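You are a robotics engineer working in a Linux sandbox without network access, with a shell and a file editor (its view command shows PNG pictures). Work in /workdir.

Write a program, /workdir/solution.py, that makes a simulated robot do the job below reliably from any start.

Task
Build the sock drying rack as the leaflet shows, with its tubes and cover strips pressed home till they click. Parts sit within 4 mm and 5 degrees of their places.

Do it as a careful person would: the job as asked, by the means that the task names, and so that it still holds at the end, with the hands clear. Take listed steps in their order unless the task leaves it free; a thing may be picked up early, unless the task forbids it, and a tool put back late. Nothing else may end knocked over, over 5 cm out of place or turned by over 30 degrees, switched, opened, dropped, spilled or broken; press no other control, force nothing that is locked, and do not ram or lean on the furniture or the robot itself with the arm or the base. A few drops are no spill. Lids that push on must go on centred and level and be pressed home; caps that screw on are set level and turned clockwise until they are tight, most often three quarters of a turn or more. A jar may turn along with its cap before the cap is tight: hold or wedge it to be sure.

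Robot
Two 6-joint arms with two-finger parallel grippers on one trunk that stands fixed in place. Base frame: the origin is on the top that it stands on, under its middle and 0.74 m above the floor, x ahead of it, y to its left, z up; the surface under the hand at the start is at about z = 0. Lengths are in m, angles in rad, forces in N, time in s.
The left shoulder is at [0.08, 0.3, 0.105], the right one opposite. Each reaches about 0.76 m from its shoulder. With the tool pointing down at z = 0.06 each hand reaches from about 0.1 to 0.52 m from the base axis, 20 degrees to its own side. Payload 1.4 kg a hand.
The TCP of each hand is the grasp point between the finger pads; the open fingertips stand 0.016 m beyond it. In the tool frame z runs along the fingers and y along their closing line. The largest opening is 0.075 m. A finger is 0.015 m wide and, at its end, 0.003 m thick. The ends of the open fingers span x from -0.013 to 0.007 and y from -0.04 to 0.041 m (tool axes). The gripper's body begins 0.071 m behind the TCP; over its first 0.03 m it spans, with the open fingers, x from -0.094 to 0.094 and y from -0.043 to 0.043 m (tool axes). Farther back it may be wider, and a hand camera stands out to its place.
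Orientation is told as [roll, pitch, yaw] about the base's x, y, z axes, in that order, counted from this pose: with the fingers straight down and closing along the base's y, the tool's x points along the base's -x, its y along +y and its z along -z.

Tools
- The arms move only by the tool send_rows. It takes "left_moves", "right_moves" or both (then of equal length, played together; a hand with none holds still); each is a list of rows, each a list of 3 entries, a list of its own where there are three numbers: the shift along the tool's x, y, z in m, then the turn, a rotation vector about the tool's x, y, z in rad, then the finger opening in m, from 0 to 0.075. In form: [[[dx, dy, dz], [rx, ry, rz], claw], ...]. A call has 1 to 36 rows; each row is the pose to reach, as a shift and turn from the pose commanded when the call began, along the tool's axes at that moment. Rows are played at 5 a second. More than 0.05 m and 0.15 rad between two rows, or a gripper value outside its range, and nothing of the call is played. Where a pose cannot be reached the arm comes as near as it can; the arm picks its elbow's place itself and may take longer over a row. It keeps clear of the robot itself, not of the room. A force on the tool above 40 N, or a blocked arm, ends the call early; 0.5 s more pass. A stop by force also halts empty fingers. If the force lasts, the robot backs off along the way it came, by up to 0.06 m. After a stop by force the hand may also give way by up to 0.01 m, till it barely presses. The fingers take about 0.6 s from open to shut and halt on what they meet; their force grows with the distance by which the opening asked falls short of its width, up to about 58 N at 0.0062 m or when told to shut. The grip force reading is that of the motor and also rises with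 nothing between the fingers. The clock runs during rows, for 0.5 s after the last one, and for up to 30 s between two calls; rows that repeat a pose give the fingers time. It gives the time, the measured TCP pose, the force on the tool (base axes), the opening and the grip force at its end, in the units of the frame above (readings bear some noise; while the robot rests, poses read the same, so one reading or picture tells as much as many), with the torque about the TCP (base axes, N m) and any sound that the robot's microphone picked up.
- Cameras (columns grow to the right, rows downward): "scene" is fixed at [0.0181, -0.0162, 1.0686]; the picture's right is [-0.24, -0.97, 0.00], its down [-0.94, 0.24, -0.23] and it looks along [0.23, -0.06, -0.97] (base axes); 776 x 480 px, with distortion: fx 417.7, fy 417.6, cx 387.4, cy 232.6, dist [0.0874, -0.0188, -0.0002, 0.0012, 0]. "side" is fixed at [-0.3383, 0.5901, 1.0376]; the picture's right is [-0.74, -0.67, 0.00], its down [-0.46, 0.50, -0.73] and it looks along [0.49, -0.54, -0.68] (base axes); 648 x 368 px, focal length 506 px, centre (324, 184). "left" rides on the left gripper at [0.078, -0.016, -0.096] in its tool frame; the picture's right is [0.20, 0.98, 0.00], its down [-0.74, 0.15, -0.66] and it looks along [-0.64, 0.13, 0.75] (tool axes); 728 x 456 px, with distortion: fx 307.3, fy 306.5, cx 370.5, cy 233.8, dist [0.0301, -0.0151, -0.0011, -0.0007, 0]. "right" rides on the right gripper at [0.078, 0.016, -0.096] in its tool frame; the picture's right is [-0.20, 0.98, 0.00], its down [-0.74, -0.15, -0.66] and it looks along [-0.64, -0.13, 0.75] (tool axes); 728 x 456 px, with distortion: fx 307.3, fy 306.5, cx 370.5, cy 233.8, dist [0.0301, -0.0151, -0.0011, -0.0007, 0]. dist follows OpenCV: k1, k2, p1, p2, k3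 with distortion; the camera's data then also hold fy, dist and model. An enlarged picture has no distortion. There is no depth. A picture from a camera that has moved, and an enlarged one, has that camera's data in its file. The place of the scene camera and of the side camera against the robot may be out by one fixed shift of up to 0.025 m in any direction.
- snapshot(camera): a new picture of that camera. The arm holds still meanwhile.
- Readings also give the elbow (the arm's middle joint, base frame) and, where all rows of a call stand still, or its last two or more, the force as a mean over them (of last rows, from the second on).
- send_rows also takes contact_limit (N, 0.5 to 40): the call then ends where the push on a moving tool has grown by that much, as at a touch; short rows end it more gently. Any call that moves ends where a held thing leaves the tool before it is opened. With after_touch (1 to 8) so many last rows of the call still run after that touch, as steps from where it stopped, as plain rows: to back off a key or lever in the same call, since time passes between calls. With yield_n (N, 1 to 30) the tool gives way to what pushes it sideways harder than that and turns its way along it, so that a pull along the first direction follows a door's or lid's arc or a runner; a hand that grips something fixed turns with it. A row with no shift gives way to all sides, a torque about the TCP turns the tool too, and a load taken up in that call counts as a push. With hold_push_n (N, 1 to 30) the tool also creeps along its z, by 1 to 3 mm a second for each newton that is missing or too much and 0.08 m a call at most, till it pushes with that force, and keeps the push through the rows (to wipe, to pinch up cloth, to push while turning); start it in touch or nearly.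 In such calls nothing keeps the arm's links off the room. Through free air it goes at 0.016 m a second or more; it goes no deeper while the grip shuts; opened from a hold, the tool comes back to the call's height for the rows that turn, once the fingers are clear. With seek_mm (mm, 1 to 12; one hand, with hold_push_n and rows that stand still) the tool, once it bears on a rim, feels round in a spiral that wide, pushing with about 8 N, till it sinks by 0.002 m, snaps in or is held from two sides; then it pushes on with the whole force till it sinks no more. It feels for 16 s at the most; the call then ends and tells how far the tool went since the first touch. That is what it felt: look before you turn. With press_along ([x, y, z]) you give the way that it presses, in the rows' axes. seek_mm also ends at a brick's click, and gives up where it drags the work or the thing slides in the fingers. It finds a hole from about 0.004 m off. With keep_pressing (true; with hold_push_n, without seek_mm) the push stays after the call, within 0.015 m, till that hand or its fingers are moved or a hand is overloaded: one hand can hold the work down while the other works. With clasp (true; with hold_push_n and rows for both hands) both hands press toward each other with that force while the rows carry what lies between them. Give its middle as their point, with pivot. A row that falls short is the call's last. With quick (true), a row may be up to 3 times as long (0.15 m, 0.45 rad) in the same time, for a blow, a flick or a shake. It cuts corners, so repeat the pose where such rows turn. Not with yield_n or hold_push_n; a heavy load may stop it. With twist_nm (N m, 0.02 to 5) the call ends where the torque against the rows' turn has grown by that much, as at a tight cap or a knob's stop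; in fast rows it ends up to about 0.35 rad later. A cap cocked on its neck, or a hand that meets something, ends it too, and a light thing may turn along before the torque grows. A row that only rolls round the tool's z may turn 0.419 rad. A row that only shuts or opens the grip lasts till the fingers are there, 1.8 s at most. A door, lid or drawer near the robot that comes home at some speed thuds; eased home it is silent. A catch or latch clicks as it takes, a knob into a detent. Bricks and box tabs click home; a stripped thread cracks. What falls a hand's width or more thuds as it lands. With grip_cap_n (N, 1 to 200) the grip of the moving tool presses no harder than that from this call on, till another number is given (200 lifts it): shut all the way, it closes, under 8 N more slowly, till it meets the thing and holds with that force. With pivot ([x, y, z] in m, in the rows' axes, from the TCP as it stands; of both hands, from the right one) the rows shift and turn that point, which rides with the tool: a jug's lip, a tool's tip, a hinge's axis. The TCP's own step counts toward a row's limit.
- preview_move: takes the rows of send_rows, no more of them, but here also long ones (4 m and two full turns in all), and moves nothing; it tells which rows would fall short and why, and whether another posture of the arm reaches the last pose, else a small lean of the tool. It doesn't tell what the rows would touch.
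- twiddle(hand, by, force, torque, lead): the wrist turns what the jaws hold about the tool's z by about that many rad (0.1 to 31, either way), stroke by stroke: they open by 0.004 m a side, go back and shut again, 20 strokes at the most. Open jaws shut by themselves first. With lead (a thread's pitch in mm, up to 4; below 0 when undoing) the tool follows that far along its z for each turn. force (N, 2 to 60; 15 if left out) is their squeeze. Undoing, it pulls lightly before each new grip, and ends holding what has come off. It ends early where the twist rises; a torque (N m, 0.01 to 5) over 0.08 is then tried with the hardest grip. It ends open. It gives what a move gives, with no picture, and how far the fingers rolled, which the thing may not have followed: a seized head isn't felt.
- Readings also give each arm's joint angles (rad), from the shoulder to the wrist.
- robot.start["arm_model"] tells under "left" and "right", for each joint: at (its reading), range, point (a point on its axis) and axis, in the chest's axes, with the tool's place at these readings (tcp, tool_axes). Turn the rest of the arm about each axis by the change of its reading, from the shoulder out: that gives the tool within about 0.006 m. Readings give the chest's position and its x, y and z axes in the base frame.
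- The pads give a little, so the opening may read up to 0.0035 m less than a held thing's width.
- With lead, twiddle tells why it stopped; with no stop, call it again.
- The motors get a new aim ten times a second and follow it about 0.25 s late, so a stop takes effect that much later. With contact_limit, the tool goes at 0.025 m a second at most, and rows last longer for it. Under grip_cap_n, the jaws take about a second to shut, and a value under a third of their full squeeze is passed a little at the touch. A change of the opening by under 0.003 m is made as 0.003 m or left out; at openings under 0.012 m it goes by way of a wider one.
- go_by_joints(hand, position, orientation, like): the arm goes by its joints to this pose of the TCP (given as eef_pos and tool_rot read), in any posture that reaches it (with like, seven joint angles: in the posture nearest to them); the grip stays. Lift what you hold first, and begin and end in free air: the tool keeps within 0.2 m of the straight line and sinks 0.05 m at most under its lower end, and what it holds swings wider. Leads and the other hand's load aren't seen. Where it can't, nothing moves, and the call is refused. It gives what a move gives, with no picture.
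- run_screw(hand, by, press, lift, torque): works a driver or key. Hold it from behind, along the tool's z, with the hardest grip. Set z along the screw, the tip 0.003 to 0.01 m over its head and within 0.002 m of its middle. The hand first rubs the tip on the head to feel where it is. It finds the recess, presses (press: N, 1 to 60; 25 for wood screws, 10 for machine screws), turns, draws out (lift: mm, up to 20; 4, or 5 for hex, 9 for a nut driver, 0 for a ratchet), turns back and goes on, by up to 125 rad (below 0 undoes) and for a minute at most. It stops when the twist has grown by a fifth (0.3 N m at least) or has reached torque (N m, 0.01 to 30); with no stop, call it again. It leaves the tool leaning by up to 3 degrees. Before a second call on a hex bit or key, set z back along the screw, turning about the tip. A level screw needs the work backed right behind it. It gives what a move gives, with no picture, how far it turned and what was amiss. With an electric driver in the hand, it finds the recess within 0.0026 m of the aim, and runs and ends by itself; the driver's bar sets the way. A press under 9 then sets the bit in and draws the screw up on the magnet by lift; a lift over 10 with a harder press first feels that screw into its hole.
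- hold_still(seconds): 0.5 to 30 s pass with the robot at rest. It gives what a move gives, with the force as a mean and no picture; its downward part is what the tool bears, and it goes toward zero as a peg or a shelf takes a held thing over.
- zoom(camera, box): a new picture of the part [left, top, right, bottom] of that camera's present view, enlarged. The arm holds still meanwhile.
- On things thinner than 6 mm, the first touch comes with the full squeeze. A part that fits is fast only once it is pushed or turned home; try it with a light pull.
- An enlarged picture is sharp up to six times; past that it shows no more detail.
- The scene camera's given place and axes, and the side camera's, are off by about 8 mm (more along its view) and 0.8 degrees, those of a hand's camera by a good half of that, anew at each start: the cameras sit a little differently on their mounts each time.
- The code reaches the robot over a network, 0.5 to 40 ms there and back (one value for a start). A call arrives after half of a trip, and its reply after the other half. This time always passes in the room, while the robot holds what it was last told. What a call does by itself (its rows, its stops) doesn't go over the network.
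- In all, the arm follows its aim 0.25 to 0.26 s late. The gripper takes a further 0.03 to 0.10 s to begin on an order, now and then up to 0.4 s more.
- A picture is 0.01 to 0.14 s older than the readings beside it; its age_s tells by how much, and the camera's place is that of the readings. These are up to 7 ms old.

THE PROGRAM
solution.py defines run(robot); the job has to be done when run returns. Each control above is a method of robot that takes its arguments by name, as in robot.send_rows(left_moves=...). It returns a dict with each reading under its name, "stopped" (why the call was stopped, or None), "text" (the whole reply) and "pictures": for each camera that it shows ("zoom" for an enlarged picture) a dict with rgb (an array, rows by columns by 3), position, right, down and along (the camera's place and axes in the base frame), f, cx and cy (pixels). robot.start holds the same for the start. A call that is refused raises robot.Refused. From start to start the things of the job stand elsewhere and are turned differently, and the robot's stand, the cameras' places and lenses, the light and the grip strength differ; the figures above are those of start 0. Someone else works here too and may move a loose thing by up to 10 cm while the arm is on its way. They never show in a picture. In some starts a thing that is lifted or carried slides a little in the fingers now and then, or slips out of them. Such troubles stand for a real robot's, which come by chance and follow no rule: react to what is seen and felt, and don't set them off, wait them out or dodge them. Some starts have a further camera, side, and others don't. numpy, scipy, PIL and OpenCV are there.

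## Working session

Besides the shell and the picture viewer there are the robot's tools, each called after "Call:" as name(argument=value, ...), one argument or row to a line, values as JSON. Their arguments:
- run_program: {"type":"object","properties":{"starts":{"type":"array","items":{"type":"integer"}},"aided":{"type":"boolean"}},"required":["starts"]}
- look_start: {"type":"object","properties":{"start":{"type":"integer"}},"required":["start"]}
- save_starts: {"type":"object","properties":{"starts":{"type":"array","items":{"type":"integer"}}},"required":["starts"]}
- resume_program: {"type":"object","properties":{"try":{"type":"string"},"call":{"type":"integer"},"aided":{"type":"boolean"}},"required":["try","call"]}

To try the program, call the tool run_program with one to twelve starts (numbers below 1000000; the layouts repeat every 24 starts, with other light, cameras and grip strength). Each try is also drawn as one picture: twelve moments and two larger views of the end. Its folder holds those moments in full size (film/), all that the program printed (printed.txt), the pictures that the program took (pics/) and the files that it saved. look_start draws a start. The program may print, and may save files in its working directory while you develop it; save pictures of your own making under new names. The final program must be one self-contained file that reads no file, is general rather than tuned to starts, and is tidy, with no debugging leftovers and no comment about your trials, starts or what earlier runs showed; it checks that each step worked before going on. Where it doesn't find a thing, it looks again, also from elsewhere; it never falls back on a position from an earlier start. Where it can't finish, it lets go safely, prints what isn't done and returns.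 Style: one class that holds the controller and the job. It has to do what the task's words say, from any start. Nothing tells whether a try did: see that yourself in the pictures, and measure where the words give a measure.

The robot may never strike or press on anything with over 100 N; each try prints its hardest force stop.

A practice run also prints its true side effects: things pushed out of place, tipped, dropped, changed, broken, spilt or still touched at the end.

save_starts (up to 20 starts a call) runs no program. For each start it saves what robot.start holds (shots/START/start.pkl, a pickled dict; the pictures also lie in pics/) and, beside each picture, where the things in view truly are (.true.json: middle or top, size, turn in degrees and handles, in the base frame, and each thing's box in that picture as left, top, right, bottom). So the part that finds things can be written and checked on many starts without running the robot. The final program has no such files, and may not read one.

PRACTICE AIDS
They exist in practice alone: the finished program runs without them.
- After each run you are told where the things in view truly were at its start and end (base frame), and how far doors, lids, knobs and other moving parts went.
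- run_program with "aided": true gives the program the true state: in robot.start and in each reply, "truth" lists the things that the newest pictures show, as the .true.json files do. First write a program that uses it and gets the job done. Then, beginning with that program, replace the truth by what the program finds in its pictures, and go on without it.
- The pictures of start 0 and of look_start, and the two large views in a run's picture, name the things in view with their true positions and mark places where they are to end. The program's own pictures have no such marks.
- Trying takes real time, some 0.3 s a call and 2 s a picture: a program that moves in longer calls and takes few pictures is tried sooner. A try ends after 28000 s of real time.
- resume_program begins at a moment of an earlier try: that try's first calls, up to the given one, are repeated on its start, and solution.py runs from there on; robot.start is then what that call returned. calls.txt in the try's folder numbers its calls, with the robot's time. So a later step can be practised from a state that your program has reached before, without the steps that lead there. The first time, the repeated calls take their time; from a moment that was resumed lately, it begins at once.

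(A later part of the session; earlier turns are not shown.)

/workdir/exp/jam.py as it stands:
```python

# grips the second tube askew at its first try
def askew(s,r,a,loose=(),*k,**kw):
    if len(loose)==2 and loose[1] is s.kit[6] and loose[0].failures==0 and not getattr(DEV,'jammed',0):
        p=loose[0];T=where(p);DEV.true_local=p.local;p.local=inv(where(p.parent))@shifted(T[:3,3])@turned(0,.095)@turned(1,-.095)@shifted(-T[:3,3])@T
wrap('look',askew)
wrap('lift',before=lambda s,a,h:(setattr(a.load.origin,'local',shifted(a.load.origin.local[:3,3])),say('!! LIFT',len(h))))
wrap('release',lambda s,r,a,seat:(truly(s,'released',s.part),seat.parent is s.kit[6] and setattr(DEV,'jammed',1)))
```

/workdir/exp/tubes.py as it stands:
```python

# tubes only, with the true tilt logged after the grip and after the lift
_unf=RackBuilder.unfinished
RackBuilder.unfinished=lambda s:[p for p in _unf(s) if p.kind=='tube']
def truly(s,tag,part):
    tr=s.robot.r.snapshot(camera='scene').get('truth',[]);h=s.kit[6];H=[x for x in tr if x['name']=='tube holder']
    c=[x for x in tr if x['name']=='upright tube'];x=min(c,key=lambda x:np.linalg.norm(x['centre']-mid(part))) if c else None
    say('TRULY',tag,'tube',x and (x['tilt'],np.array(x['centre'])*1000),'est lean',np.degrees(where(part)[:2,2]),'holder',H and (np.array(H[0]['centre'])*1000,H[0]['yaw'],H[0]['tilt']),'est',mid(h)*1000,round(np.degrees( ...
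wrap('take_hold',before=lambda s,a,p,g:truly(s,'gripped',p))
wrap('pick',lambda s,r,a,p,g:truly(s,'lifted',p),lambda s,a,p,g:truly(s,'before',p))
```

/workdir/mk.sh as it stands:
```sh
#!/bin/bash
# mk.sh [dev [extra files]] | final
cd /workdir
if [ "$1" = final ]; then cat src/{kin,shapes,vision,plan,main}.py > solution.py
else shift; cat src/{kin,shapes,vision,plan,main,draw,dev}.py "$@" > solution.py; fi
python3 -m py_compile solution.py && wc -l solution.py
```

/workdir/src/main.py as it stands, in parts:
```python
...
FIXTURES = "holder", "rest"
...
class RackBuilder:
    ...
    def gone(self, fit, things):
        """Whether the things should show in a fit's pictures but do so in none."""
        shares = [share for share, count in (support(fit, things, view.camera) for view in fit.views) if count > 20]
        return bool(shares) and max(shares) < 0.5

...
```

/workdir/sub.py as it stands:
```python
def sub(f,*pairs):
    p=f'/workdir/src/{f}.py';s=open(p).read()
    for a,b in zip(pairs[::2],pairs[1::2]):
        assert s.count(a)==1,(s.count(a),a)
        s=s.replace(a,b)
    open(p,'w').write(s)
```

```bash
cd /workdir; for s in 2060 13; do echo == $s; n=$(grep -n "sticks" runs/048_start$s/log.txt | head -1 | cut -d: -f1); sed -n "$((n-3)),$((n+45))p" runs/048_start$s/log.txt | sed 's/array//g; s/  */ /g' | cut -c1-190; done
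```

```text
== 2060
[78 156s] glide [-12.1 -3.2 4.1 4.5 44.4 -19.4] F [-2.4, -2.5, 10.7] gap 0.0149
[81 161s] glide [-0.3 0.8 0.7 -0.8 1.9 8. ] F [0.8, 1.7, -1.7] gap 0.0459
[81 161s] TRULY released tube (0, ([ 465., -407., 85.])) est lean [-0. 0.] holder (([ 477., -318., 16.]), -98.0, 0) est [ 486.1 -292.4 16. ] -86.4
[81 161s] !! TROUBLE RuntimeError: the tube sticks in its holder IN ['assemble', 'advance', 'pick', 'lift']
[85 168s] fit 40 scene: base 0.92/135 holder 0.39/91 rail 1.00/327 rod 0.85/634 strip 1.00/476 tube 0.67/452
[85 168s] base [-0. -0. 0. 0. -0. -0.]
[86 168s] fit 41 scene: base 0.98/138
[86 168s] base [ 0. -0. 0. -0. -0. -0.1]
[87 168s] fit 42 scene: tube 0.41/442
[87 168s] tube [-1.7 -1. 0.2 0.1 -0.2 -0. ] tube [ 1.2 1.3 0. -0.2 0.2 0. ] tube [-0.3 -0.5 -0. 0.1 -0. -0. ] tube [ 0.3 0.3 0. -0. 0. 0. ]
[87 168s] !! LOSE tube [ 487.4 -322.1 84.8]
[87 168s] !! LOSE tube [ 492.7 -382.7 85.3]
[89 168s] fit 43 scene: tube 0.02/58
[89 168s] tube [ 0.1 0.4 -0. -6.4 2.2 -0. ]
[89 168s] try tube 0.02 [118.8 130.4 86. ]
[90 168s] fit 44 scene: tube 0.48/110
[90 168s] tube [-0.6 -0.9 0. 5. -4. 0. ]
[90 168s] try tube 0.48 [267.1 151.5 86. ]
[91 168s] fit 45 scene: tube 0.00/22
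[91 168s] tube [ 0. 0. 0. 0. 0. -0.]
[91 168s] try tube 0 [147.7 -91.4 86. ]
[92 168s] fit 46 scene: tube 0.14/111
[92 168s] tube [ 0. 0. 0. 4.7 -3. -0. ]
[92 168s] try tube 0.14 [297.9 -71. 86. ]
[93 168s] ALIGN tube tube [ 9. 0. -42. 0. 94.2 -0. ]
[93 168s] fit 47 scene: tube 0.61/118
[93 168s] tube [ -1.8 0. -0.3 -17.2 -8.9 -0. ]
[93 168s] fit 48 scene: tube 0.66/99
[93 168s] tube [ 1.3 -0. 2. 5.8 -32.1 -0. ]
[93 168s] try tube 0.66 [ 575.4 -104.3 8.9]
[94 168s] ALIGN tube tube [15. 0. -6. 0. 62.8 0. ]
[94 168s] fit 49 scene: tube 0.47/104
[94 168s] tube [ -0.3 -0. 1.9 1.9 -16.5 -0. ]
[94 168s] fit 50 scene: tube 0.50/145
[94 168s] tube [ 1.7 0.1 -1.6 -5.6 -48.2 -0. ]
[94 168s] try tube 0.5 [ 552.6 -220.4 24.1]
[95 168s] ALIGN tube tube [ -15. -0. -9. -0. -125.7 0. ]
[95 168s] fit 51 scene: tube 0.76/25
[95 168s] tube [ 0.3 0. -2.4 4.3 0.9 -0. ]
[95 168s] fit 52 scene: tube 0.50/135
[95 168s] tube [ 1.7 0. -2.3 17.7 -11.4 0. ]
[95 168s] try tube 0.5 [ 484.6 -349.6 39.1]
[96 168s] ALIGN tube tube [ -9. -0. -24. 0. -31.4 0. ]
[96 168s] fit 53 scene: tube 0.69/91
[96 168s] tube [ 0.2 0. -1.9 -14.7 -0.3 -0. ]
[96 168s] fit 54 scene: tube 0.60/144
[96 168s] tube [-1.2 0. -3. 13.7 5.2 -0. ]
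[96 168s] try tube 0.6 [ 447.4 -333.5 22.9]
[97 168s] ALIGN tube tube [ -12. 0. -24. -0. -125.7 0. ]
== 13
[205 428s] glide [ -7.3 -5.1 3.5 -36.3 28.4 -0.6] F [-6.1, 1.1, 11.9] gap 0.0149
[208 432s] glide [ 1.1 0.5 1.2 4.5 -3.6 2. ] F [2.2, 0.0, -2.1] gap 0.0459
[208 432s] TRULY released tube (0, ([ 460., -160., 85.])) est lean [0. 0.] holder (([442., -72., 16.]), -79.0, 0) est [468.1 -58.2 16. ] -88.7
[208 432s] !! TROUBLE RuntimeError: the tube sticks in its holder IN ['assemble', 'advance', 'pick', 'lift']
[212 444s] fit 57 scene: base 0.99/213 holder 0.17/105 rail 0.97/412 rod 1.00/610 strip 0.98/417 tube 0.90/453
[212 444s] base [ 0. 0.1 0. -0.2 0.1 0.3]
[213 444s] fit 58 scene: base 0.98/202 tube 0.94/334
[213 444s] base [-0. -0. 0. 0.1 -0. -0.3]
[213 444s] tube true [429. 175. 86.] tilt 0 est-true [0.2 3.4 0. ]
[213 444s] tube true [413. 326. 86.] tilt 0 est-true [0. 3.5 0. ]
[213 444s] tube true [206. 151. 86.] tilt 0 est-true [0.4 3.6 0. ]
[213 444s] TRULY before tube (0, ([ 460., -160., 85.])) est lean [0. 0.] holder [] est [468.1 -58.2 16. ] -88.7
[213 444s] ==== PICK right tube [ 470.3 -148.1 85.1] grasp [ 0. 0. 85.] 51.0
[213 444s] turn [ 0. 0. 72.] q [ 49. 27. 186. 38. 60. 60.] guard [261.1]
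[216 459s] settle [-0. -0. -0. -1. -1.6 -0.4]
[218 459s] fit 59 right: holder 0.09/28 strip 1.00/149 tube 0.46/107 | scene: holder 0.09/75 strip 0.96/29
[218 459s] link [-0.2 -0.4 1.1 -3.3 -2.7 4.5] tube [-0. -0.1 0.1 -0. -0.1 0. ] holder [ 2. 0.5 0. -0. -0. 6. ]
[218 459s] tube true [ 460. -160. 85.] tilt 0 est-true [11.2 10. 0.1]
[218 459s] holder true [442. -72. 16.] tilt 0 est-true [26.6 11.8 -0. ]
[218 459s] !! TROUBLE RuntimeError: the tube is no longer where it was IN ['assemble', 'advance', 'pick']
[220 462s] glide [ 1.5 0.6 -3.4 -2.5 3.6 1.2] F [-0.2, -0.4, -3.0] gap 0.0459
[224 471s] fit 60 scene: base 0.99/213 holder 0.20/105 rail 0.97/412 rod 1.00/610 strip 0.99/417 tube 0.90/453
[224 471s] base [ 0. 0.1 0. -0.2 0. 0.2]
[225 471s] fit 61 scene: base 0.98/202 tube 0.94/334
[225 471s] base [-0. -0.1 0. 0.1 -0. -0.4]
[225 471s] tube true [429. 175. 86.] tilt 0 est-true [0.2 3.4 0. ]
[225 471s] tube true [413. 326. 86.] tilt 0 est-true [0. 3.5 0. ]
[225 471s] tube true [206. 151. 86.] tilt 0 est-true [0.4 3.6 0. ]
[225 471s] TRULY before tube (0, ([ 460., -160., 85.])) est lean [0. 0.] holder [] est [468.6 -60.2 16. ] -88.4
[225 471s] ==== PICK right tube [ 471.2 -150. 85.1] grasp [ 0. 0. 85.] 51.0
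[225 471s] turn [ 0. 0. 72.] q [ 49. 26. 185. 38. 59. 59.] guard [261.]
[228 486s] settle [ 0.7 0.6 1.2 1.3 -2.8 -2.7]
[230 486s] fit 62 right: holder 0.06/26 strip 1.00/147 tube 0.40/107 | scene: holder 0.06/76 strip 0.97/31
[230 486s] link [-0.7 -0.1 0. -2.4 1.2 -1. ] tube [-0. -0.1 0. -0. -0. 0. ] holder [-0.2 -0. 0. -0. -0. 4.5]
[230 486s] tube true [ 460. -160. 85.] tilt 0 est-true [11.5 10.3 0.2]
[230 486s] holder true [442. -72. 16.] tilt 0 est-true [26.6 12. -0. ]
[230 486s] !! TROUBLE RuntimeError: the tube is no longer where it was IN ['assemble', 'advance', 'pick']
[232 489s] glide [ 0.5 0.3 -4.8 -5.1 6.4 1.4] F [-1.0, -0.8, -2.6] gap 0.0459
[236 500s] fit 63 scene: base 0.99/213 holder 0.22/105 rail 0.97/412 rod 1.00/610 strip 0.99/417 tube 0.89/453
[236 500s] base [ 0. 0.1 0. -0.1 0. 0.3]
[237 500s] fit 64 scene: base 0.98/202 tube 0.94/334
[237 500s] base [-0. -0.1 0. 0.1 -0. -0.2]
[237 500s] tube true [429. 175. 86.] tilt 0 est-true [0.2 3.4 0. ]
[237 500s] tube true [413. 326. 86.] tilt 0 est-true [0. 3.5 0. ]
[237 500s] tube true [206. 151. 86.] tilt 0 est-true [0.4 3.6 0. ]
[237 500s] TRULY before tube (0, ([ 460., -160., 85.])) est lean [0. 0.] holder [] est [468.6 -60. 16. ] -88.1
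[237 500s] ==== PICK right tube [ 471.5 -149.7 85.2] grasp [ 0. 0. 100.] 51.0
[237 500s] turn [ 0. 0. 72.] q [ 49. 25. 182. 44. 59. 59.] guard [259.7]
[240 515s] settle [ 0.5 -0.1 -1.1 0.9 0.5 -0.1]
```

```bash
cd /workdir; ls runs/041_start1004; head -c 1500 runs/041_start1004/printed.txt; cat runs/0{31,32,33,35,41}_start*/printed.txt | sort | uniq -c | sort -rn | cut -c1-200 | head -20
```

```text
calls.txt
film
film.png
pics
printed.txt
solution.py
stopped in row 7 (right hand): the held thing left the tool; the commanded pose is now the measured one
the strip is no longer where it was
out of reach, approached as far as the arm can: row 4 (row 4: the arm would meet the robot's body; short by 0.004 m and 0.035 rad)
out of reach, approached as far as the arm can: row 20 (row 20: the arm would meet the robot's body; short by 0.005 m and 0.017 rad)
     12 the strip is no longer where it was
      9 the fingers missed the tube
      8 the base is nowhere to be seen
      7 the place is out of reach
      6 the rail is no longer where it was
      3 stopped in row 7 (right hand): the held thing left the tool; the commanded pose is now the measured one
      3 stopped in row 6 (right hand): the held thing left the tool; the commanded pose is now the measured one
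      2 the tube does not go in
      2 stopped in row 5 (left hand): the held thing left the tool; the commanded pose is now the measured one
      2 Not done: tube, rail, rail, rod, rod, rod, rod, rod, rod, strip, strip
      1 there is no free way for the arm
      1 the rod does not go in
      1 the fingers missed the rail
      1 stopped in row 7 (right hand): the force on the tool passed its limit at 45 N (the readings are from after the stop); the commanded pose is now the measured one
      1 stopped in row 6 (left hand): the held thing left the tool; the commanded pose is now the measured one
      1 stopped in row 30 (right hand): the held thing left the tool; the commanded pose is now the measured one
      1 stopped in row 28 (right hand): the arm was blocked; the commanded pose is now the measured one
      1 out of reach, approached as far as the arm can: row 4 (row 4: the arm would meet the robot's body; short by 0.007 m and 0.0 rad)
      1 out of reach, approached as far as the arm can: row 4 (row 4: the arm would meet the robot's body; short by 0.005 m and 0.052 rad)
      1 out of reach, approached as far as the arm can: row 4 (row 4: the arm would meet the robot's body; short by 0.004 m and 0.035 rad)
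```

```bash
cd /workdir; cat > /tmp/e.py <<'P'
from sub import sub
sub('main',
'''            if carrier.kind in FIXTURES and self.gone(glance, group):
''',
'''            disturbed = any(part.failures for part in group) and self.gone(glance, [carrier])
            if carrier.kind in FIXTURES and (disturbed or self.gone(glance, group)):
''')
P
PYTHONPATH=. python3 /tmp/e.py; sed -n '/def inspect/,/def is_fixed/p' src/main.py;  n=$(grep -n "sticks" runs/048_start5/log.txt | head -1 | cut -d: -f1); sed -n "$((n-3)),\$p" runs/048_start5/log.txt | grep -v "fit \|glide\|settle\|misplaced\|link \|ALIGN\| try \|\] *tube \[\|\] *base \[" | sed 's/array//g; s/  */ /g' | cut -c1-190 | head -70
```

```text
    def inspect(self):
        """Checks from above that all things are where they are believed to be, and finds those that are not."""
        self.park_both()
        self.base.local, self.base.play = levelled(self.base.local), play_of(self.base, 0.01, 0.01)
        glance = fit_edges([self.snapshot(self.scene)], self.things, [self.base], self.occluders(), 2)
        for carrier in [thing for thing in self.kit if thing.parent is None and thing in self.things]:
            group = [thing for thing in self.group_of(carrier) if thing.kind not in FIXTURES]
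            disturbed = any(part.failures for part in group) and self.gone(glance, [carrier])
            if carrier.kind in FIXTURES and (disturbed or self.gone(glance, group)):
                self.lose(carrier)
                self.things += [] if self.locate(carrier, self.scene) else self.group_of(carrier)
            if carrier is self.base or any(self.gone(glance, [thing]) for thing in group):
                free = [thing for thing in group if not self.is_fixed(thing)]
                for thing in free:
                    thing.play = play_of(thing, 2, 1) if thing is carrier else play_of(thing, 1, 0.5)
                fit = fit_edges([self.close_up(self.scene, group)], group, free, self.occluders())
                for thing in free:
                    if thing in self.things and self.gone(fit, self.group_of(thing)):
                        self.lose(thing)
        self.survey()
        due = self.unfinished()
        needed = [self.base] + [lineage(part)[-1] for part in due if part.kind == due[0].kind]
        for thing in self.missing():
            if thing in needed:
                self.search(thing)
        for part in self.kit:
            if part.seat and not self.is_fixed(part) and np.abs(misplacement(part, where(part.seat))).max() > 0.003:
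                part.seat = None
                part.failures += 1

    def is_fixed(self, part):
[73 150s] TRULY released tube (0, ([ 459., -567., 85.])) est lean [0. 0.] holder (([ 485., -482., 16.]), -107.0, 0) est [ 481.1 -488.1 16. ] 86.8
[73 150s] !! TROUBLE RuntimeError: the tube sticks in its holder IN ['assemble', 'advance', 'pick', 'lift']
[80 160s] TRULY before tube (0, ([ 493., -452., 85.])) est lean [0. 0.] holder [] est [ 481.1 -488.1 16. ] 86.8
[80 160s] ==== PICK right tube [ 482.8 -458.1 85. ] grasp [ 0. 0. 85.] 24.0
[80 160s] turn [ 0. 0. -168.] q [-27. 60. 117. 119. 39. 112.] guard [206.7]
[84 173s] tube true [ 493. -452. 85.] tilt 0 est-true [-12.5 -5.5 0. ]
[84 173s] holder true [ 485. -482. 16.] tilt 0 est-true [-5.2 -5. 0. ]
[89 179s] TRULY gripped tube (3, ([ 490., -455., 85.])) est lean [0. 0.] holder (([ 484., -482., 16.]), -107.0, 0) est [ 479.8 -487. 16. ] 87.2
[89 179s] !! LIFT 0
[90 182s] TRULY lifted tube (4, ([ 489., -455., 158.])) est lean [-3.4 0.3] holder (([ 485., -482., 16.]), -107.0, 0) est [ 479.8 -487. 16. ] 87.2
[90 182s] ==== PLACE tube [-112. -76. 6.] [ 332.7 -332. 6. ]
[90 182s] turn [ 0. 0. -144.] q [ 2. -7. 202. 102. 39. 114.] guard [152.2]
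[94 197s] watcher True [455.1 100.7 204.9] [-0.5 0.2 1.5 0.3 0.5 1. ]
[97 197s] base true [ 280. -192. 17.] tilt 0 est-true [ -0.4 -15.3 0. ]
[97 197s] tube true [ 336. -335. 148.] tilt 2 est-true [ 0.8 -8.7 0.8]
[101 203s] hits 124.5
[101 203s] hits 95.9
[101 203s] base true [ 280. -192. 17.] tilt 0 est-true [ -0.3 -15.3 0. ]
[101 203s] tube true [ 331. -323. 120.] tilt 2 est-true [ 1. -10.6 0.8]
[105 208s] base true [ 280. -192. 17.] tilt 0 est-true [ -0.3 -15.2 0. ]
[105 208s] tube true [ 333. -319. 122.] tilt 1 est-true [ 0.1 -12. 0.6]
[109 214s] base true [ 280. -192. 17.] tilt 0 est-true [ -0.2 -15.2 0. ]
[109 214s] tube true [ 331. -321. 121.] tilt 0 est-true [ 1. -11.2 0.5]
[112 222s] press 6 [-0.8 1.2 -0.1 8. 2.2 -0.3] F [0.44, 1.05, 1.77]
[114 225s] press 6 [-0.8 1.5 1.2 6.9 -0.2 -0.4] F [0.01, 0.58, 4.57]
[117 225s] base true [ 280. -192. 17.] tilt 0 est-true [ -0.3 -15.3 0. ]
[117 225s] tube true [ 332. -318. 87.] tilt 1 est-true [ 0.5 -12.6 1.5]
[117 225s] inserted
[118 228s] press 14 [-0.9 2. 1.4 3.5 0.6 5.1] F [-0.33, 0.59, 12.48]
[119 230s] TEXT send_rows ['heard: snap']
[119 230s] press 22 [-2.6 2.2 -2.7 6.5 15.7 5.1] F [0.28, 3.39, 20.73]
[123 236s] TRULY released tube (0, ([ 332., -317., 86.])) est lean [-0. 0.] holder [] est [ 479.8 -487. 16. ] 87.2
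[123 236s] ==== PLACED tube [-0. 0. 80.]
[129 256s] tube true [ 332. -317. 86.] tilt 0 est-true [ 0.8 -15.1 0. ]
[129 256s] TRULY before tube (0, ([ 458., -567., 85.])) est lean [0. 0.] holder [] est [ 479.8 -487. 16. ] 87.2
[129 256s] ==== PICK right tube [ 476.1 -577.2 85.1] grasp [ 0. 0. 100.] 42.0
[129 256s] turn [ 0. 0. -96.] q [-63. 42. 150. 54. -29. -36.] guard [242.]
[134 268s] tube true [ 458. -567. 85.] tilt 0 est-true [ 11.8 -12. 0. ]
[134 268s] holder true [ 485. -482. 16.] tilt 0 est-true [-5. -6.8 0. ]
[137 272s] TRULY gripped tube (1, ([ 458., -568., 85.])) est lean [0. 0.] holder (([ 485., -482., 16.]), -107.0, 0) est [ 480. -488.8 16. ] 84.8
[137 272s] !! LIFT 0
[138 274s] TRULY lifted tube (1, ([ 458., -568., 145.])) est lean [ 0.3 -0. ] holder (([ 485., -482., 16.]), -107.0, 0) est [ 480. -488.8 16. ] 84.8
[138 274s] ==== PLACE tube [112. -76. 6.] [ 376. -112.3 6. ]
[138 274s] turn [ 0. 0. -96.] q [ 73. 12. 185. 75. 62. 93.] guard [219.1]
[143 295s] watcher True [364.4 223.5 198.7] [-0.4 -0.1 1.9 1. 0.7 1.8]
[146 295s] hits 141.0
[146 295s] hits 64.9
[146 295s] base true [ 280. -192. 17.] tilt 0 est-true [ -0.3 -15.5 0. ]
[146 295s] tube true [372. -95. 163.] tilt 3 est-true [ -1. -17.1 -1. ]
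[150 301s] base true [ 280. -192. 17.] tilt 0 est-true [ -0.3 -15.5 0.1]
[150 301s] tube true [375. -94. 120.] tilt 0 est-true [ -1.6 -15.2 -0.8]
[154 306s] base true [ 280. -192. 17.] tilt 0 est-true [ -0.3 -15.5 0.1]
[154 306s] tube true [379. -98. 121.] tilt 0 est-true [ -1.8 -15.3 -0.2]
[158 312s] base true [ 280. -192. 17.] tilt 0 est-true [ -0.3 -15.6 0.1]
[158 312s] tube true [376. -96. 122.] tilt 0 est-true [ -1.3 -14.9 -0.1]
[162 317s] base true [ 280. -192. 17.] tilt 0 est-true [ -0.3 -15.5 0. ]
[162 317s] tube true [377. -97. 123.] tilt 0 est-true [ -1. -15.6 0.1]
[165 323s] press 6 [-2.4 -0.7 0. 2.6 1.9 4. ] F [-0.54, -0.58, 3.82]
[168 323s] base true [ 280. -192. 17.] tilt 0 est-true [ -0.3 -15.6 0.1]
[168 323s] tube true [377. -98. 87.] tilt 0 est-true [ -1.9 -15.1 1.8]
[168 323s] inserted
[169 326s] press 14 [-1.8 -1.7 0.9 -3.7 -0.8 -2.1] F [-1.02, -1.46, 11.82]
[170 329s] TEXT send_rows ['heard: snap']
[170 329s] press 22 [ -3.3 -1.4 -2.7 -11. 10.9 0.6] F [0.44, -0.96, 19.78]
[174 335s] TRULY released tube (0, ([377., -98., 86.])) est lean [ 0. -0.] holder [] est [ 480. -488.8 16. ] 84.8
[174 335s] ==== PLACED tube [ 0. 0. 80.]
[181 357s] tube true [377. -98. 86.] tilt 0 est-true [ -1.2 -14.2 -0. ]
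[181 357s] tube true [ 332. -317. 86.] tilt 0 est-true [ 0.7 -15. 0. ]
[181 357s] TRULY before tube (0, ([ 476., -510., 85.])) est lean [0. 0.] holder [] est [ 480. -488.8 16. ] 84.8
[181 357s] ==== PICK right tube [ 477.3 -518.7 85. ] grasp [ 0. 0. 85.] 33.0
```

```bash
cd /workdir; ./mk.sh dev exp/tubes.py exp/jam.py
```

```text
2127 solution.py
```

Call:
run_program(
  starts=[2060,5,10,13],
  aided=true,
)

```text
start 2060: the program ran to its end; ended at 520 s after 290 calls; force stops 0; side effects: none; picture: runs/049_start2060/film.png
truly, at the start (base frame, m): rack base middle [0.202, 0.007, 0.017], turned 98.0 degrees; notched rail middle [0.323, -0.392, 0.024], turned -176.0 degrees; notched rail middle [0.399, -0.282, 0.024], turned -1.0 degrees; drying rod middle [0.279, 0.324, 0.023], turned -63.0 degrees; drying rod middle [0.309, 0.34, 0.023], turned -63.0 degrees; drying rod middle [0.339, 0.355, 0.023], turned -63.0 degrees; drying rod middle [0.37, 0.371, 0.023], turned -63.0 degrees; drying rod middle [0.4, 0.386, 0.023], turned -63.0 degrees; drying rod middle [0.43, 0.401, 0.023], turned -63.0 degrees; upright tube middle [0.475, -0.223, 0.085], turned -88.0 degrees; upright tube middle [0.477, -0.283, 0.085], turned -88.0 degrees; upright tube middle [0.479, -0.343, 0.085], turned -85.0 degrees; upright tube middle [0.482, -0.402, 0.085], turned -88.0 degrees; cover strip middle [0.154, -0.315, 0.005], turned 173.0 degrees; cover strip middle [0.258, -0.283, 0.005], turned -7.0 degrees; tube holder middle [0.479, -0.312, 0.016], turned -88.0 degrees
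truly, at the end (base frame, m): rack base middle [0.202, 0.006, 0.017], turned 98.0 degrees; notched rail middle [0.323, -0.392, 0.024], turned -176.0 degrees; notched rail middle [0.399, -0.282, 0.024], turned -1.0 degrees; drying rod middle [0.279, 0.324, 0.023], turned -63.0 degrees; drying rod middle [0.309, 0.34, 0.023], turned -63.0 degrees; drying rod middle [0.339, 0.355, 0.023], turned -63.0 degrees; drying rod middle [0.37, 0.371, 0.023], turned -63.0 degrees; drying rod middle [0.4, 0.386, 0.023], turned -63.0 degrees; drying rod middle [0.43, 0.401, 0.023], turned -63.0 degrees; upright tube middle [0.262, 0.128, 0.086], turned -75.0 degrees; upright tube middle [0.112, 0.107, 0.086], turned 93.0 degrees; upright tube middle [0.142, -0.115, 0.086], turned -105.0 degrees; upright tube middle [0.293, -0.094, 0.086], turned -106.0 degrees; cover strip middle [0.154, -0.315, 0.005], turned 173.0 degrees; cover strip middle [0.258, -0.283, 0.005], turned -7.0 degrees
the tube sticks in its holder
real 733 cpu 45 {'send_rows': (150, 553), 'snapshotscene': (8, 8), 'zoomscene': (53, 54), 'snapshotleft': (8, 10), 'snapshotright': (34, 29), 'go_by_joints': (2, 3), 'zoomleft': (16, 10)}

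start 5: the program ran to its end; ended at 553 s after 309 calls; force stops 0; side effects: none; picture: runs/049_start5/film.png
truly, at the start (base frame, m): rack base middle [0.28, -0.192, 0.017], turned -102.0 degrees; notched rail middle [0.446, -0.163, 0.024], turned 0.0 degrees; notched rail middle [0.355, -0.505, 0.024], turned -180.0 degrees; drying rod middle [0.213, 0.182, 0.023], turned -110.0 degrees; drying rod middle [0.245, 0.171, 0.023], turned -110.0 degrees; drying rod middle [0.277, 0.16, 0.023], turned -110.0 degrees; drying rod middle [0.31, 0.148, 0.023], turned -110.0 degrees; drying rod middle [0.342, 0.137, 0.023], turned -110.0 degrees; drying rod middle [0.374, 0.126, 0.023], turned -110.0 degrees; upright tube middle [0.488, -0.384, 0.085], turned -95.0 degrees; upright tube middle [0.483, -0.444, 0.085], turned -95.0 degrees; upright tube middle [0.478, -0.504, 0.085], turned -95.0 degrees; upright tube middle [0.473, -0.563, 0.085], turned -95.0 degrees; cover strip middle [0.133, -0.495, 0.005], turned -167.0 degrees; cover strip middle [0.254, -0.474, 0.005], turned -4.0 degrees; rod rest middle [0.294, 0.154, 0.013], turned -110.0 degrees
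truly, at the end (base frame, m): rack base middle [0.28, -0.192, 0.017], turned -102.0 degrees; notched rail middle [0.446, -0.163, 0.024], turned 0.0 degrees; notched rail middle [0.355, -0.505, 0.024], turned -180.0 degrees; drying rod middle [0.213, 0.182, 0.023], turned -110.0 degrees; drying rod middle [0.245, 0.171, 0.023], turned -110.0 degrees; drying rod middle [0.277, 0.16, 0.023], turned -110.0 degrees; drying rod middle [0.31, 0.148, 0.023], turned -110.0 degrees; drying rod middle [0.342, 0.137, 0.023], turned -110.0 degrees; drying rod middle [0.374, 0.126, 0.023], turned -110.0 degrees; upright tube middle [0.332, -0.317, 0.086], turned -159.0 degrees; upright tube middle [0.183, -0.287, 0.086], turned -129.0 degrees; upright tube middle [0.377, -0.098, 0.086], turned 5.0 degrees; upright tube middle [0.228, -0.067, 0.086], turned 78.0 degrees; cover strip middle [0.133, -0.495, 0.005], turned -167.0 degrees; cover strip middle [0.254, -0.474, 0.005], turned -4.0 degrees
the tube sticks in its holder
real 768 cpu 42 {'send_rows': (167, 600), 'snapshotscene': (9, 8), 'zoomscene': (47, 41), 'snapshotleft': (8, 9), 'snapshotright': (38, 33), 'go_by_joints': (2, 2), 'zoomleft': (19, 12)}

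start 10: the program ran to its end; ended at 1258 s after 1236 calls; force stops 0; side effects: none; picture: runs/049_start10/film.png
truly, at the start (base frame, m): rack base middle [0.243, -0.343, 0.017], turned -91.0 degrees; notched rail middle [0.055, -0.646, 0.024], turned -8.0 degrees; notched rail middle [0.276, -0.751, 0.024], turned -177.0 degrees; drying rod middle [0.221, 0.005, 0.023], turned -95.0 degrees; drying rod middle [0.254, 0.002, 0.023], turned -95.0 degrees; drying rod middle [0.288, -0.001, 0.023], turned -95.0 degrees; drying rod middle [0.322, -0.004, 0.023], turned -95.0 degrees; drying rod middle [0.356, -0.007, 0.023], turned -95.0 degrees; drying rod middle [0.39, -0.01, 0.023], turned -95.0 degrees; upright tube middle [0.408, -0.585, 0.085], turned -67.0 degrees; upright tube middle [0.431, -0.64, 0.085], turned -67.0 degrees; upright tube middle [0.455, -0.695, 0.085], turned -67.0 degrees; upright tube middle [0.478, -0.751, 0.085], turned -67.0 degrees; cover strip middle [0.123, -0.619, 0.005], turned -7.0 degrees; cover strip middle [0.223, -0.615, 0.005], turned 5.0 degrees; small hanger middle [0.397, 0.375, 0.005], turned -90.0 degrees
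truly, at the end (base frame, m): rack base middle [0.244, -0.341, 0.017], turned -91.0 degrees; notched rail middle [0.062, -0.648, 0.024], turned -6.0 degrees; notched rail middle [0.276, -0.751, 0.024], turned -177.0 degrees; drying rod middle [0.221, 0.005, 0.023], turned -95.0 degrees; drying rod middle [0.254, 0.002, 0.023], turned -95.0 degrees; drying rod middle [0.288, -0.001, 0.023], turned -95.0 degrees; drying rod middle [0.322, -0.004, 0.023], turned -95.0 degrees; drying rod middle [0.356, -0.007, 0.023], turned -95.0 degrees; drying rod middle [0.39, -0.01, 0.023], turned -95.0 degrees; upright tube middle [0.319, -0.454, 0.086], turned 64.0 degrees; upright tube middle [0.166, -0.382, 0.107], turned 42.0 degrees; upright tube middle [0.321, -0.23, 0.086], turned -17.0 degrees; upright tube middle [0.476, -0.749, 0.08], turned -44.0 degrees; cover strip middle [0.123, -0.619, 0.005], turned -7.0 degrees; cover strip middle [0.223, -0.615, 0.005], turned 5.0 degrees
the tube or its seat is not where it should be
the place is out of reach
the tube or its seat is not where it should be
stopped in row 9 (right hand): the arm was blocked; the commanded pose is now the measured one
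the fingers missed the tube
the fingers missed the tube
the fingers missed the tube
the tube is no longer where it was
the fingers missed the tube
the fingers missed the tube
the fingers missed the tube
the fingers missed the tube
the fingers missed the tube
the fingers missed the tube
stopped in row 3 (right hand): the held thing left the tool; the commanded pose is now the measured one
the fingers missed the tube
the fingers missed the tube
Not done: tube, tube
real 2156 cpu 296 {'send_rows': (295, 1001), 'snapshotscene': (46, 36), 'zoomscene': (720, 638), 'snapshotleft': (16, 15), 'snapshotright': (33, 29), 'zoomleft': (64, 66), 'hold_still': (4, 12), 'go_by_joints': (33, 24)}

start 13: the program ran to its end; ended at 954 s after 517 calls; force stops 0; side effects: none; picture: runs/049_start13/film.png
truly, at the start (base frame, m): rack base middle [0.309, 0.238, 0.017], turned 6.0 degrees; notched rail middle [0.326, -0.129, 0.024], turned 1.0 degrees; notched rail middle [0.112, -0.01, 0.024], turned -173.0 degrees; drying rod middle [0.257, 0.573, 0.023], turned -106.0 degrees; drying rod middle [0.29, 0.564, 0.023], turned -106.0 degrees; drying rod middle [0.323, 0.554, 0.023], turned -106.0 degrees; drying rod middle [0.356, 0.545, 0.023], turned -106.0 degrees; drying rod middle [0.388, 0.536, 0.023], turned -106.0 degrees; drying rod middle [0.421, 0.527, 0.023], turned -106.0 degrees; upright tube middle [0.467, 0.033, 0.085], turned -89.0 degrees; upright tube middle [0.468, -0.027, 0.085], turned -89.0 degrees; upright tube middle [0.469, -0.087, 0.085], turned -89.0 degrees; upright tube middle [0.471, -0.147, 0.085], turned -89.0 degrees; cover strip middle [0.193, -0.076, 0.005], turned -8.0 degrees; cover strip middle [0.626, -0.063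, 0.005], turned -177.0 degrees; rod rest middle [0.34, 0.55, 0.013], turned -106.0 degrees
truly, at the end (base frame, m): rack base middle [0.308, 0.237, 0.017], turned 7.0 degrees; notched rail middle [0.324, -0.129, 0.024], turned 0.0 degrees; notched rail middle [0.112, -0.01, 0.024], turned -173.0 degrees; drying rod middle [0.257, 0.573, 0.023], turned -106.0 degrees; drying rod middle [0.29, 0.564, 0.023], turned -106.0 degrees; drying rod middle [0.323, 0.554, 0.023], turned -106.0 degrees; drying rod middle [0.356, 0.545, 0.023], turned -106.0 degrees; drying rod middle [0.388, 0.536, 0.023], turned -106.0 degrees; drying rod middle [0.421, 0.527, 0.023], turned -106.0 degrees; upright tube middle [0.428, 0.174, 0.086], turned 20.0 degrees; upright tube middle [0.41, 0.325, 0.086], turned -125.0 degrees; upright tube middle [0.206, 0.148, 0.086], turned 32.0 degrees; upright tube middle [0.188, 0.299, 0.086], turned 47.0 degrees; cover strip middle [0.193, -0.076, 0.005], turned -8.0 degrees; cover strip middle [0.626, -0.063, 0.005], turned -177.0 degrees
the tube does not go in
the tube or its seat is not where it should be
the tube or its seat is not where it should be
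the tube or its seat is not where it should be
real 1465 cpu 97 {'send_rows': (233, 1121), 'snapshotscene': (13, 12), 'zoomscene': (105, 87), 'snapshotleft': (22, 22), 'snapshotright': (57, 46), 'zoomright': (9, 6), 'zoomleft': (44, 27), 'go_by_joints': (10, 11), 'hold_still': (4, 14)}
```

```bash
cd /workdir; for s in 10 13; do echo == $s; grep -h -A1 "TRULY gr\|TRULY li\|!! LIFT\|!! TROUBLE" runs/049_start$s/log.txt | grep "TRULY gr\|TRULY li\|!! LIFT\|!! TROUBLE" | sed 's/array//g; s/  */ /g' | cut -c1-180 | head -18; grep " fit .*holder.*| scene" runs/049_start$s/log.txt | cut -c1-200 | head -8; done
```

```text
== 10
[63 124s] TRULY gripped tube (4, ([ 456., -703., 86.])) est lean [-5.4 -5.4] holder (([ 445., -670., 17.]), -67.0, 0) est [ 443.7 -682.2 16. ] -66.8
[63 124s] !! LIFT 1
[68 131s] TRULY lifted tube (5, ([ 456., -704., 150.])) est lean [-5.7 -3.5] holder (([ 429., -660., 16.]), -63.0, 0) est [ 444.4 -682.4 16. ] -67.3
[109 215s] TRULY gripped tube (7, ([ 463., -749., 86.])) est lean [-5.4 -5.4] holder (([ 428., -662., 17.]), -64.0, 3) est [ 442. -682.1 16. ] -64.9
[109 215s] !! LIFT 0
[110 217s] TRULY lifted tube (7, ([ 460., -749., 143.])) est lean [-4.9 -6. ] holder (([ 411., -670., 73.]), -53.0, 10) est [ 442. -682.1 16. ] -64.9
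[125 249s] !! TROUBLE RuntimeError: the tube or its seat is not where it should be IN ['assemble', 'advance', 'place', 'line_up', 'look_at_work']
[307 377s] !! TROUBLE RuntimeError: the place is out of reach IN ['assemble', 'advance', 'place', 'best_turn']
[380 416s] !! TROUBLE RuntimeError: the tube or its seat is not where it should be IN ['assemble', 'advance', 'place', 'line_up', 'look_at_work']
[475 494s] !! TROUBLE RuntimeError: stopped in row 9 (right hand): the arm was blocked; the commanded pose is now the measured one IN ['assemble', 'advance', 'place', 'travel', 'pl
[528 550s] !! TROUBLE RuntimeError: the fingers missed the tube IN ['assemble', 'advance', 'pick']
[577 588s] !! TROUBLE RuntimeError: the fingers missed the tube IN ['assemble', 'advance', 'pick']
[663 650s] !! TROUBLE RuntimeError: the fingers missed the tube IN ['assemble', 'advance', 'pick']
[709 692s] TRULY gripped tube (15, ([ 155., -458., 125.])) est lean [-0. 2.8] holder (([ 214., -416., 43.]), 30.0, 10) est [ 212.5 -430.5 16. ] -153.6
[709 692s] !! LIFT 0
[710 694s] TRULY lifted tube (15, ([ 158., -458., 188.])) est lean [-1. 5.2] holder (([ 213., -416., 42.]), 30.0, 10) est [ 212.5 -430.5 16. ] -153.6
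[754 780s] !! TROUBLE RuntimeError: the tube is no longer where it was IN ['assemble', 'advance', 'pick']
[767 801s] !! TROUBLE RuntimeError: the fingers missed the tube IN ['assemble', 'advance', 'pick']
[58 118s]   fit 30 right: holder 0.98/33 tube 1.00/344 | scene: holder 0.62/62 tube 0.88/362
[66 127s]   fit 31 right: holder 0.32/18 tube 0.69/230 | scene: holder 0.12/55 tube 0.36/270
[104 209s]   fit 39 right: holder 0.92/24 tube 0.63/145 | scene: holder 0.00/22 tube 0.48/135
[117 238s]   fit 40 right: holder 0.00/37 tube 0.18/272 | scene: base 0.94/54 holder 0.00/7 rod 0.94/71 strip 0.80/112 tube 0.08/25 | left: base 0.98/42 holder 0.07/59 rail 0.71/197 strip 0.65/242 tub
[117 238s]   fit 41 right: holder 0.00/39 tube 0.23/273 | scene: base 0.94/54 holder 0.00/7 rod 0.94/71 strip 0.80/112 tube 0.08/25 | left: base 0.98/42 holder 0.04/102 rail 0.71/197 strip 0.65/242 tu
[121 244s]   fit 42 right: base 0.00/8 holder 0.00/51 tube 0.18/272 | scene: base 0.96/45 holder 0.00/15 rod 0.87/78 strip 0.92/108 tube 0.00/20 | left: base 0.43/50 holder 0.01/92 rail 0.78/206 strip
[121 244s]   fit 43 right: base 0.00/7 holder 0.00/51 tube 0.23/269 | scene: base 0.96/45 holder 0.00/15 rod 0.91/75 strip 0.92/109 tube 0.00/20 | left: base 0.43/50 holder 0.01/93 rail 0.78/205 strip
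[125 249s]   fit 44 right: holder 0.00/20 tube 0.24/264 | scene: base 0.00/36 holder 0.00/20 rod 0.93/75 strip 0.79/103 tube 0.00/26 | left: base 0.46/54 holder 0.04/59 rail 0.83/204 strip 0.71/275 tu
== 13
[68 150s] TRULY gripped tube (5, ([462., 29., 86.])) est lean [-5.4 -5.4] holder (([468., -57., 17.]), -89.0, 1) est [469.2 -53.4 16. ] -88.8
[68 150s] !! LIFT 1
[71 153s] TRULY lifted tube (6, ([460., 30., 155.])) est lean [-4.7 -3.6] holder (([468., -56., 16.]), -88.0, 0) est [468.2 -53. 16. ] -88.3
[113 240s] TRULY gripped tube (5, ([467., -33., 87.])) est lean [-5.4 -5.4] holder (([470., -58., 17.]), -89.0, 1) est [468.1 -53.1 16. ] -88.3
[113 240s] !! LIFT 1
[116 242s] TRULY lifted tube (6, ([465., -32., 152.])) est lean [-5.2 -4.7] holder (([470., -58., 16.]), -89.0, 0) est [470.1 -54.3 16. ] -89.1
[162 336s] TRULY gripped tube (5, ([471., -93., 86.])) est lean [-5.4 -5.4] holder (([470., -58., 17.]), -89.0, 1) est [470.1 -54.4 16. ] -89.2
[162 336s] !! LIFT 1
[165 338s] TRULY lifted tube (5, ([471., -94., 140.])) est lean [-2. -4.] holder (([461., -62., 16.]), -86.0, 0) est [462.5 -58.6 16. ] -87.2
[232 473s] TRULY gripped tube (5, ([ 465., -159., 86.])) est lean [-5.4 -5.4] holder (([462., -63., 20.]), -87.0, 2) est [461.5 -58.5 16. ] -86.4
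[232 473s] !! LIFT 1
[237 480s] TRULY lifted tube (13, ([ 460., -160., 144.])) est lean [-3.7 -4.1] holder (([445., -69., 16.]), -80.0, 0) est [463.2 -58.3 16. ] -86.9
[345 657s] !! TROUBLE RuntimeError: the tube does not go in IN ['assemble', 'advance', 'place']
[384 730s] !! TROUBLE RuntimeError: the tube or its seat is not where it should be IN ['assemble', 'advance', 'place', 'line_up', 'look_at_work']
[400 770s] !! TROUBLE RuntimeError: the tube or its seat is not where it should be IN ['assemble', 'advance', 'place', 'line_up', 'look_at_work']
[414 808s] !! TROUBLE RuntimeError: the tube or its seat is not where it should be IN ['assemble', 'advance', 'place', 'line_up', 'look_at_work']
[463 879s] TRULY gripped tube (90, ([ 363., -191., 9.])) est lean [-12.1 -55.6] holder (([445., -69., 16.]), -80.0, 0) est [458.8 -63.6 16. ] -88.4
[463 879s] !! LIFT 0
[63 144s]   fit 29 left: holder 0.79/75 rail 0.91/131 strip 0.98/164 tube 0.97/173 | scene: holder 0.80/72 tube 0.97/344
[71 153s]   fit 30 left: holder 0.76/45 rail 0.90/113 strip 0.94/166 tube 0.94/154 | scene: holder 0.86/57 tube 0.96/245
[91 187s]   fit 35 left: base 0.98/104 holder 1.00/2 rod 0.84/313 strip 0.90/24 tube 0.96/54 | scene: base 0.97/112 holder 0.73/57 rail 0.99/148 rod 0.92/297 strip 1.00/78 tube 0.91/75 | right: base 0
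[108 234s]   fit 38 left: holder 1.00/49 strip 0.97/132 tube 0.97/324 | scene: holder 0.88/47 tube 0.95/111
[116 242s]   fit 39 left: holder 1.00/35 strip 1.00/124 tube 0.98/282 | scene: holder 0.88/49 tube 1.00/42
[122 262s]   fit 40 left: base 0.99/69 holder 0.91/82 rail 0.97/183 strip 0.93/145 tube 0.95/261 | scene: base 0.99/153 rail 1.00/127 rod 1.00/118 strip 1.00/69 tube 0.94/134 | right: base 1.00/103 ho
[126 267s]   fit 41 left: base 0.99/71 holder 0.94/82 rail 0.97/173 strip 0.91/154 tube 0.96/269 | scene: base 0.96/165 rail 0.99/131 rod 1.00/111 strip 1.00/71 tube 0.93/131 | right: base 0.99/100 ho
[130 272s]   fit 42 left: base 0.99/73 holder 0.93/82 rail 0.97/173 strip 0.89/156 tube 0.96/268 | scene: base 0.97/165 rail 0.99/130 rod 1.00/112 strip 1.00/71 tube 0.93/133 | right: base 0.99/98 hol
```

```bash
cd /workdir; cat > /tmp/e.py <<'P'
from sub import sub
sub('main',
'''            disturbed = any(part.failures for part in group) and self.gone(glance, [carrier])
''',
'''            disturbed = any(thing.failures for thing in [carrier] + group) and self.gone(glance, [carrier])
''',
'''            if count > 20 and share < 0.4:
''',
'''            if count > 20 and share < 0.4:
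                holder.failures += 1
''',
'''        """Lifts the gripped part clear. If that takes its holder from its place, both are set back down."""
''',
'''        """Lifts the gripped part clear. If its holder leaves its place, the part is lowered again to feel
        whether it still sticks in it, and is then let go."""
''')
P
PYTHONPATH=. python3 /tmp/e.py; ./mk.sh final; cp solution.py old/final_050.py; cp -r src old/src_050; diff old/final_041.py solution.py; python3 mock.py 3 2>&1 | tail -4; awk 'length>120' solution.py | wc -l
```

```text
1992 solution.py
1165a1166
> REACH = 0.75  # m from an arm's foot, beyond which nothing can be taken
1179c1180,1181
<         return spread((shift / 2, shift / 2, 0.3), (1, 1, 0.01))
---
>         lean = 0.03 if thing.parent.kind == "holder" else 1
>         return spread((shift / 2, shift / 2, 0.3), (lean, lean, 0.01))
1200a1203,1207
> def remoteness(spot):
>     """How far a spot on the table is from the nearer arm's foot."""
>     return min(np.linalg.norm(np.subtract(spot, foot[:2])) for foot in ARM_FOOT.values())
> 
> 
1413c1420
<                 if not level or covers(self.base, (x, y, 0)):
---
>                 if remoteness((x, y)) < REACH and (not level or covers(self.base, (x, y, 0))):
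1495c1502,1503
<             if carrier.kind in FIXTURES and self.gone(glance, group):
---
>             disturbed = any(thing.failures for thing in [carrier] + group) and self.gone(glance, [carrier])
>             if carrier.kind in FIXTURES and (disturbed or self.gone(glance, group)):
1674,1675c1682,1683
<         cramped = [min(np.linalg.norm(where(seat)[:2, 3] - foot[:2]) for foot in ARM_FOOT.values()) for seat in seats]
<         urgency = direct + 10 * ramp(np.array(cramped), 0.25, 0.05)  # what will hem an arm in comes last
---
>         cramped = ramp(np.array([remoteness(where(seat)[:2, 3]) for seat in seats]), 0.25, 0.05)
>         urgency = direct + 10 * cramped  # what will hem an arm in comes last
1728,1729c1736,1740
<         part.play, expected = play_of(part, 2, 1) + part.astray * spread(2, 1), where(part)
<         fit = self.look(arm, [part], [part], None if part.parent or part.kind == "tube" else part)
---
>         holders = [holder for holder in self.of_kind("holder") if holder is part.parent]
>         loose, expected = [part] + holders, where(part)
>         for thing in loose:
>             thing.play = play_of(thing, 2, 1) + thing.astray * spread(2, 1)
>         fit = self.look(arm, loose, loose, None if part.parent or part.kind == "tube" else part)
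1741c1752,1757
<         above = stations(part.kind, where(arm.tool))[3]
---
>         self.lift(arm, [holder for holder in holders if support(fit, [holder])[0] > LEAST_SHARE])
> 
>     def lift(self, arm, holders):
>         """Lifts the gripped part clear. If its holder leaves its place, the part is lowered again to feel
>         whether it still sticks in it, and is then let go."""
>         _, T, _, above = stations(arm.load.kind, where(arm.tool))
1743a1760,1768
>         for holder in holders:
>             share, count = support(self.look(arm, [holder], [holder]), [holder])
>             if count > 20 and share < 0.4:
>                 holder.failures += 1
>                 self.glide(arm, T, 0.006)
>                 if (where(arm.tool) - T)[2, 3] < 0.012:
>                     self.release(arm, arm.load.origin)
>                     raise RuntimeError("the tube sticks in its holder")
>                 self.glide(arm, above)
mock 3 seated 14 clicks 6
0
```

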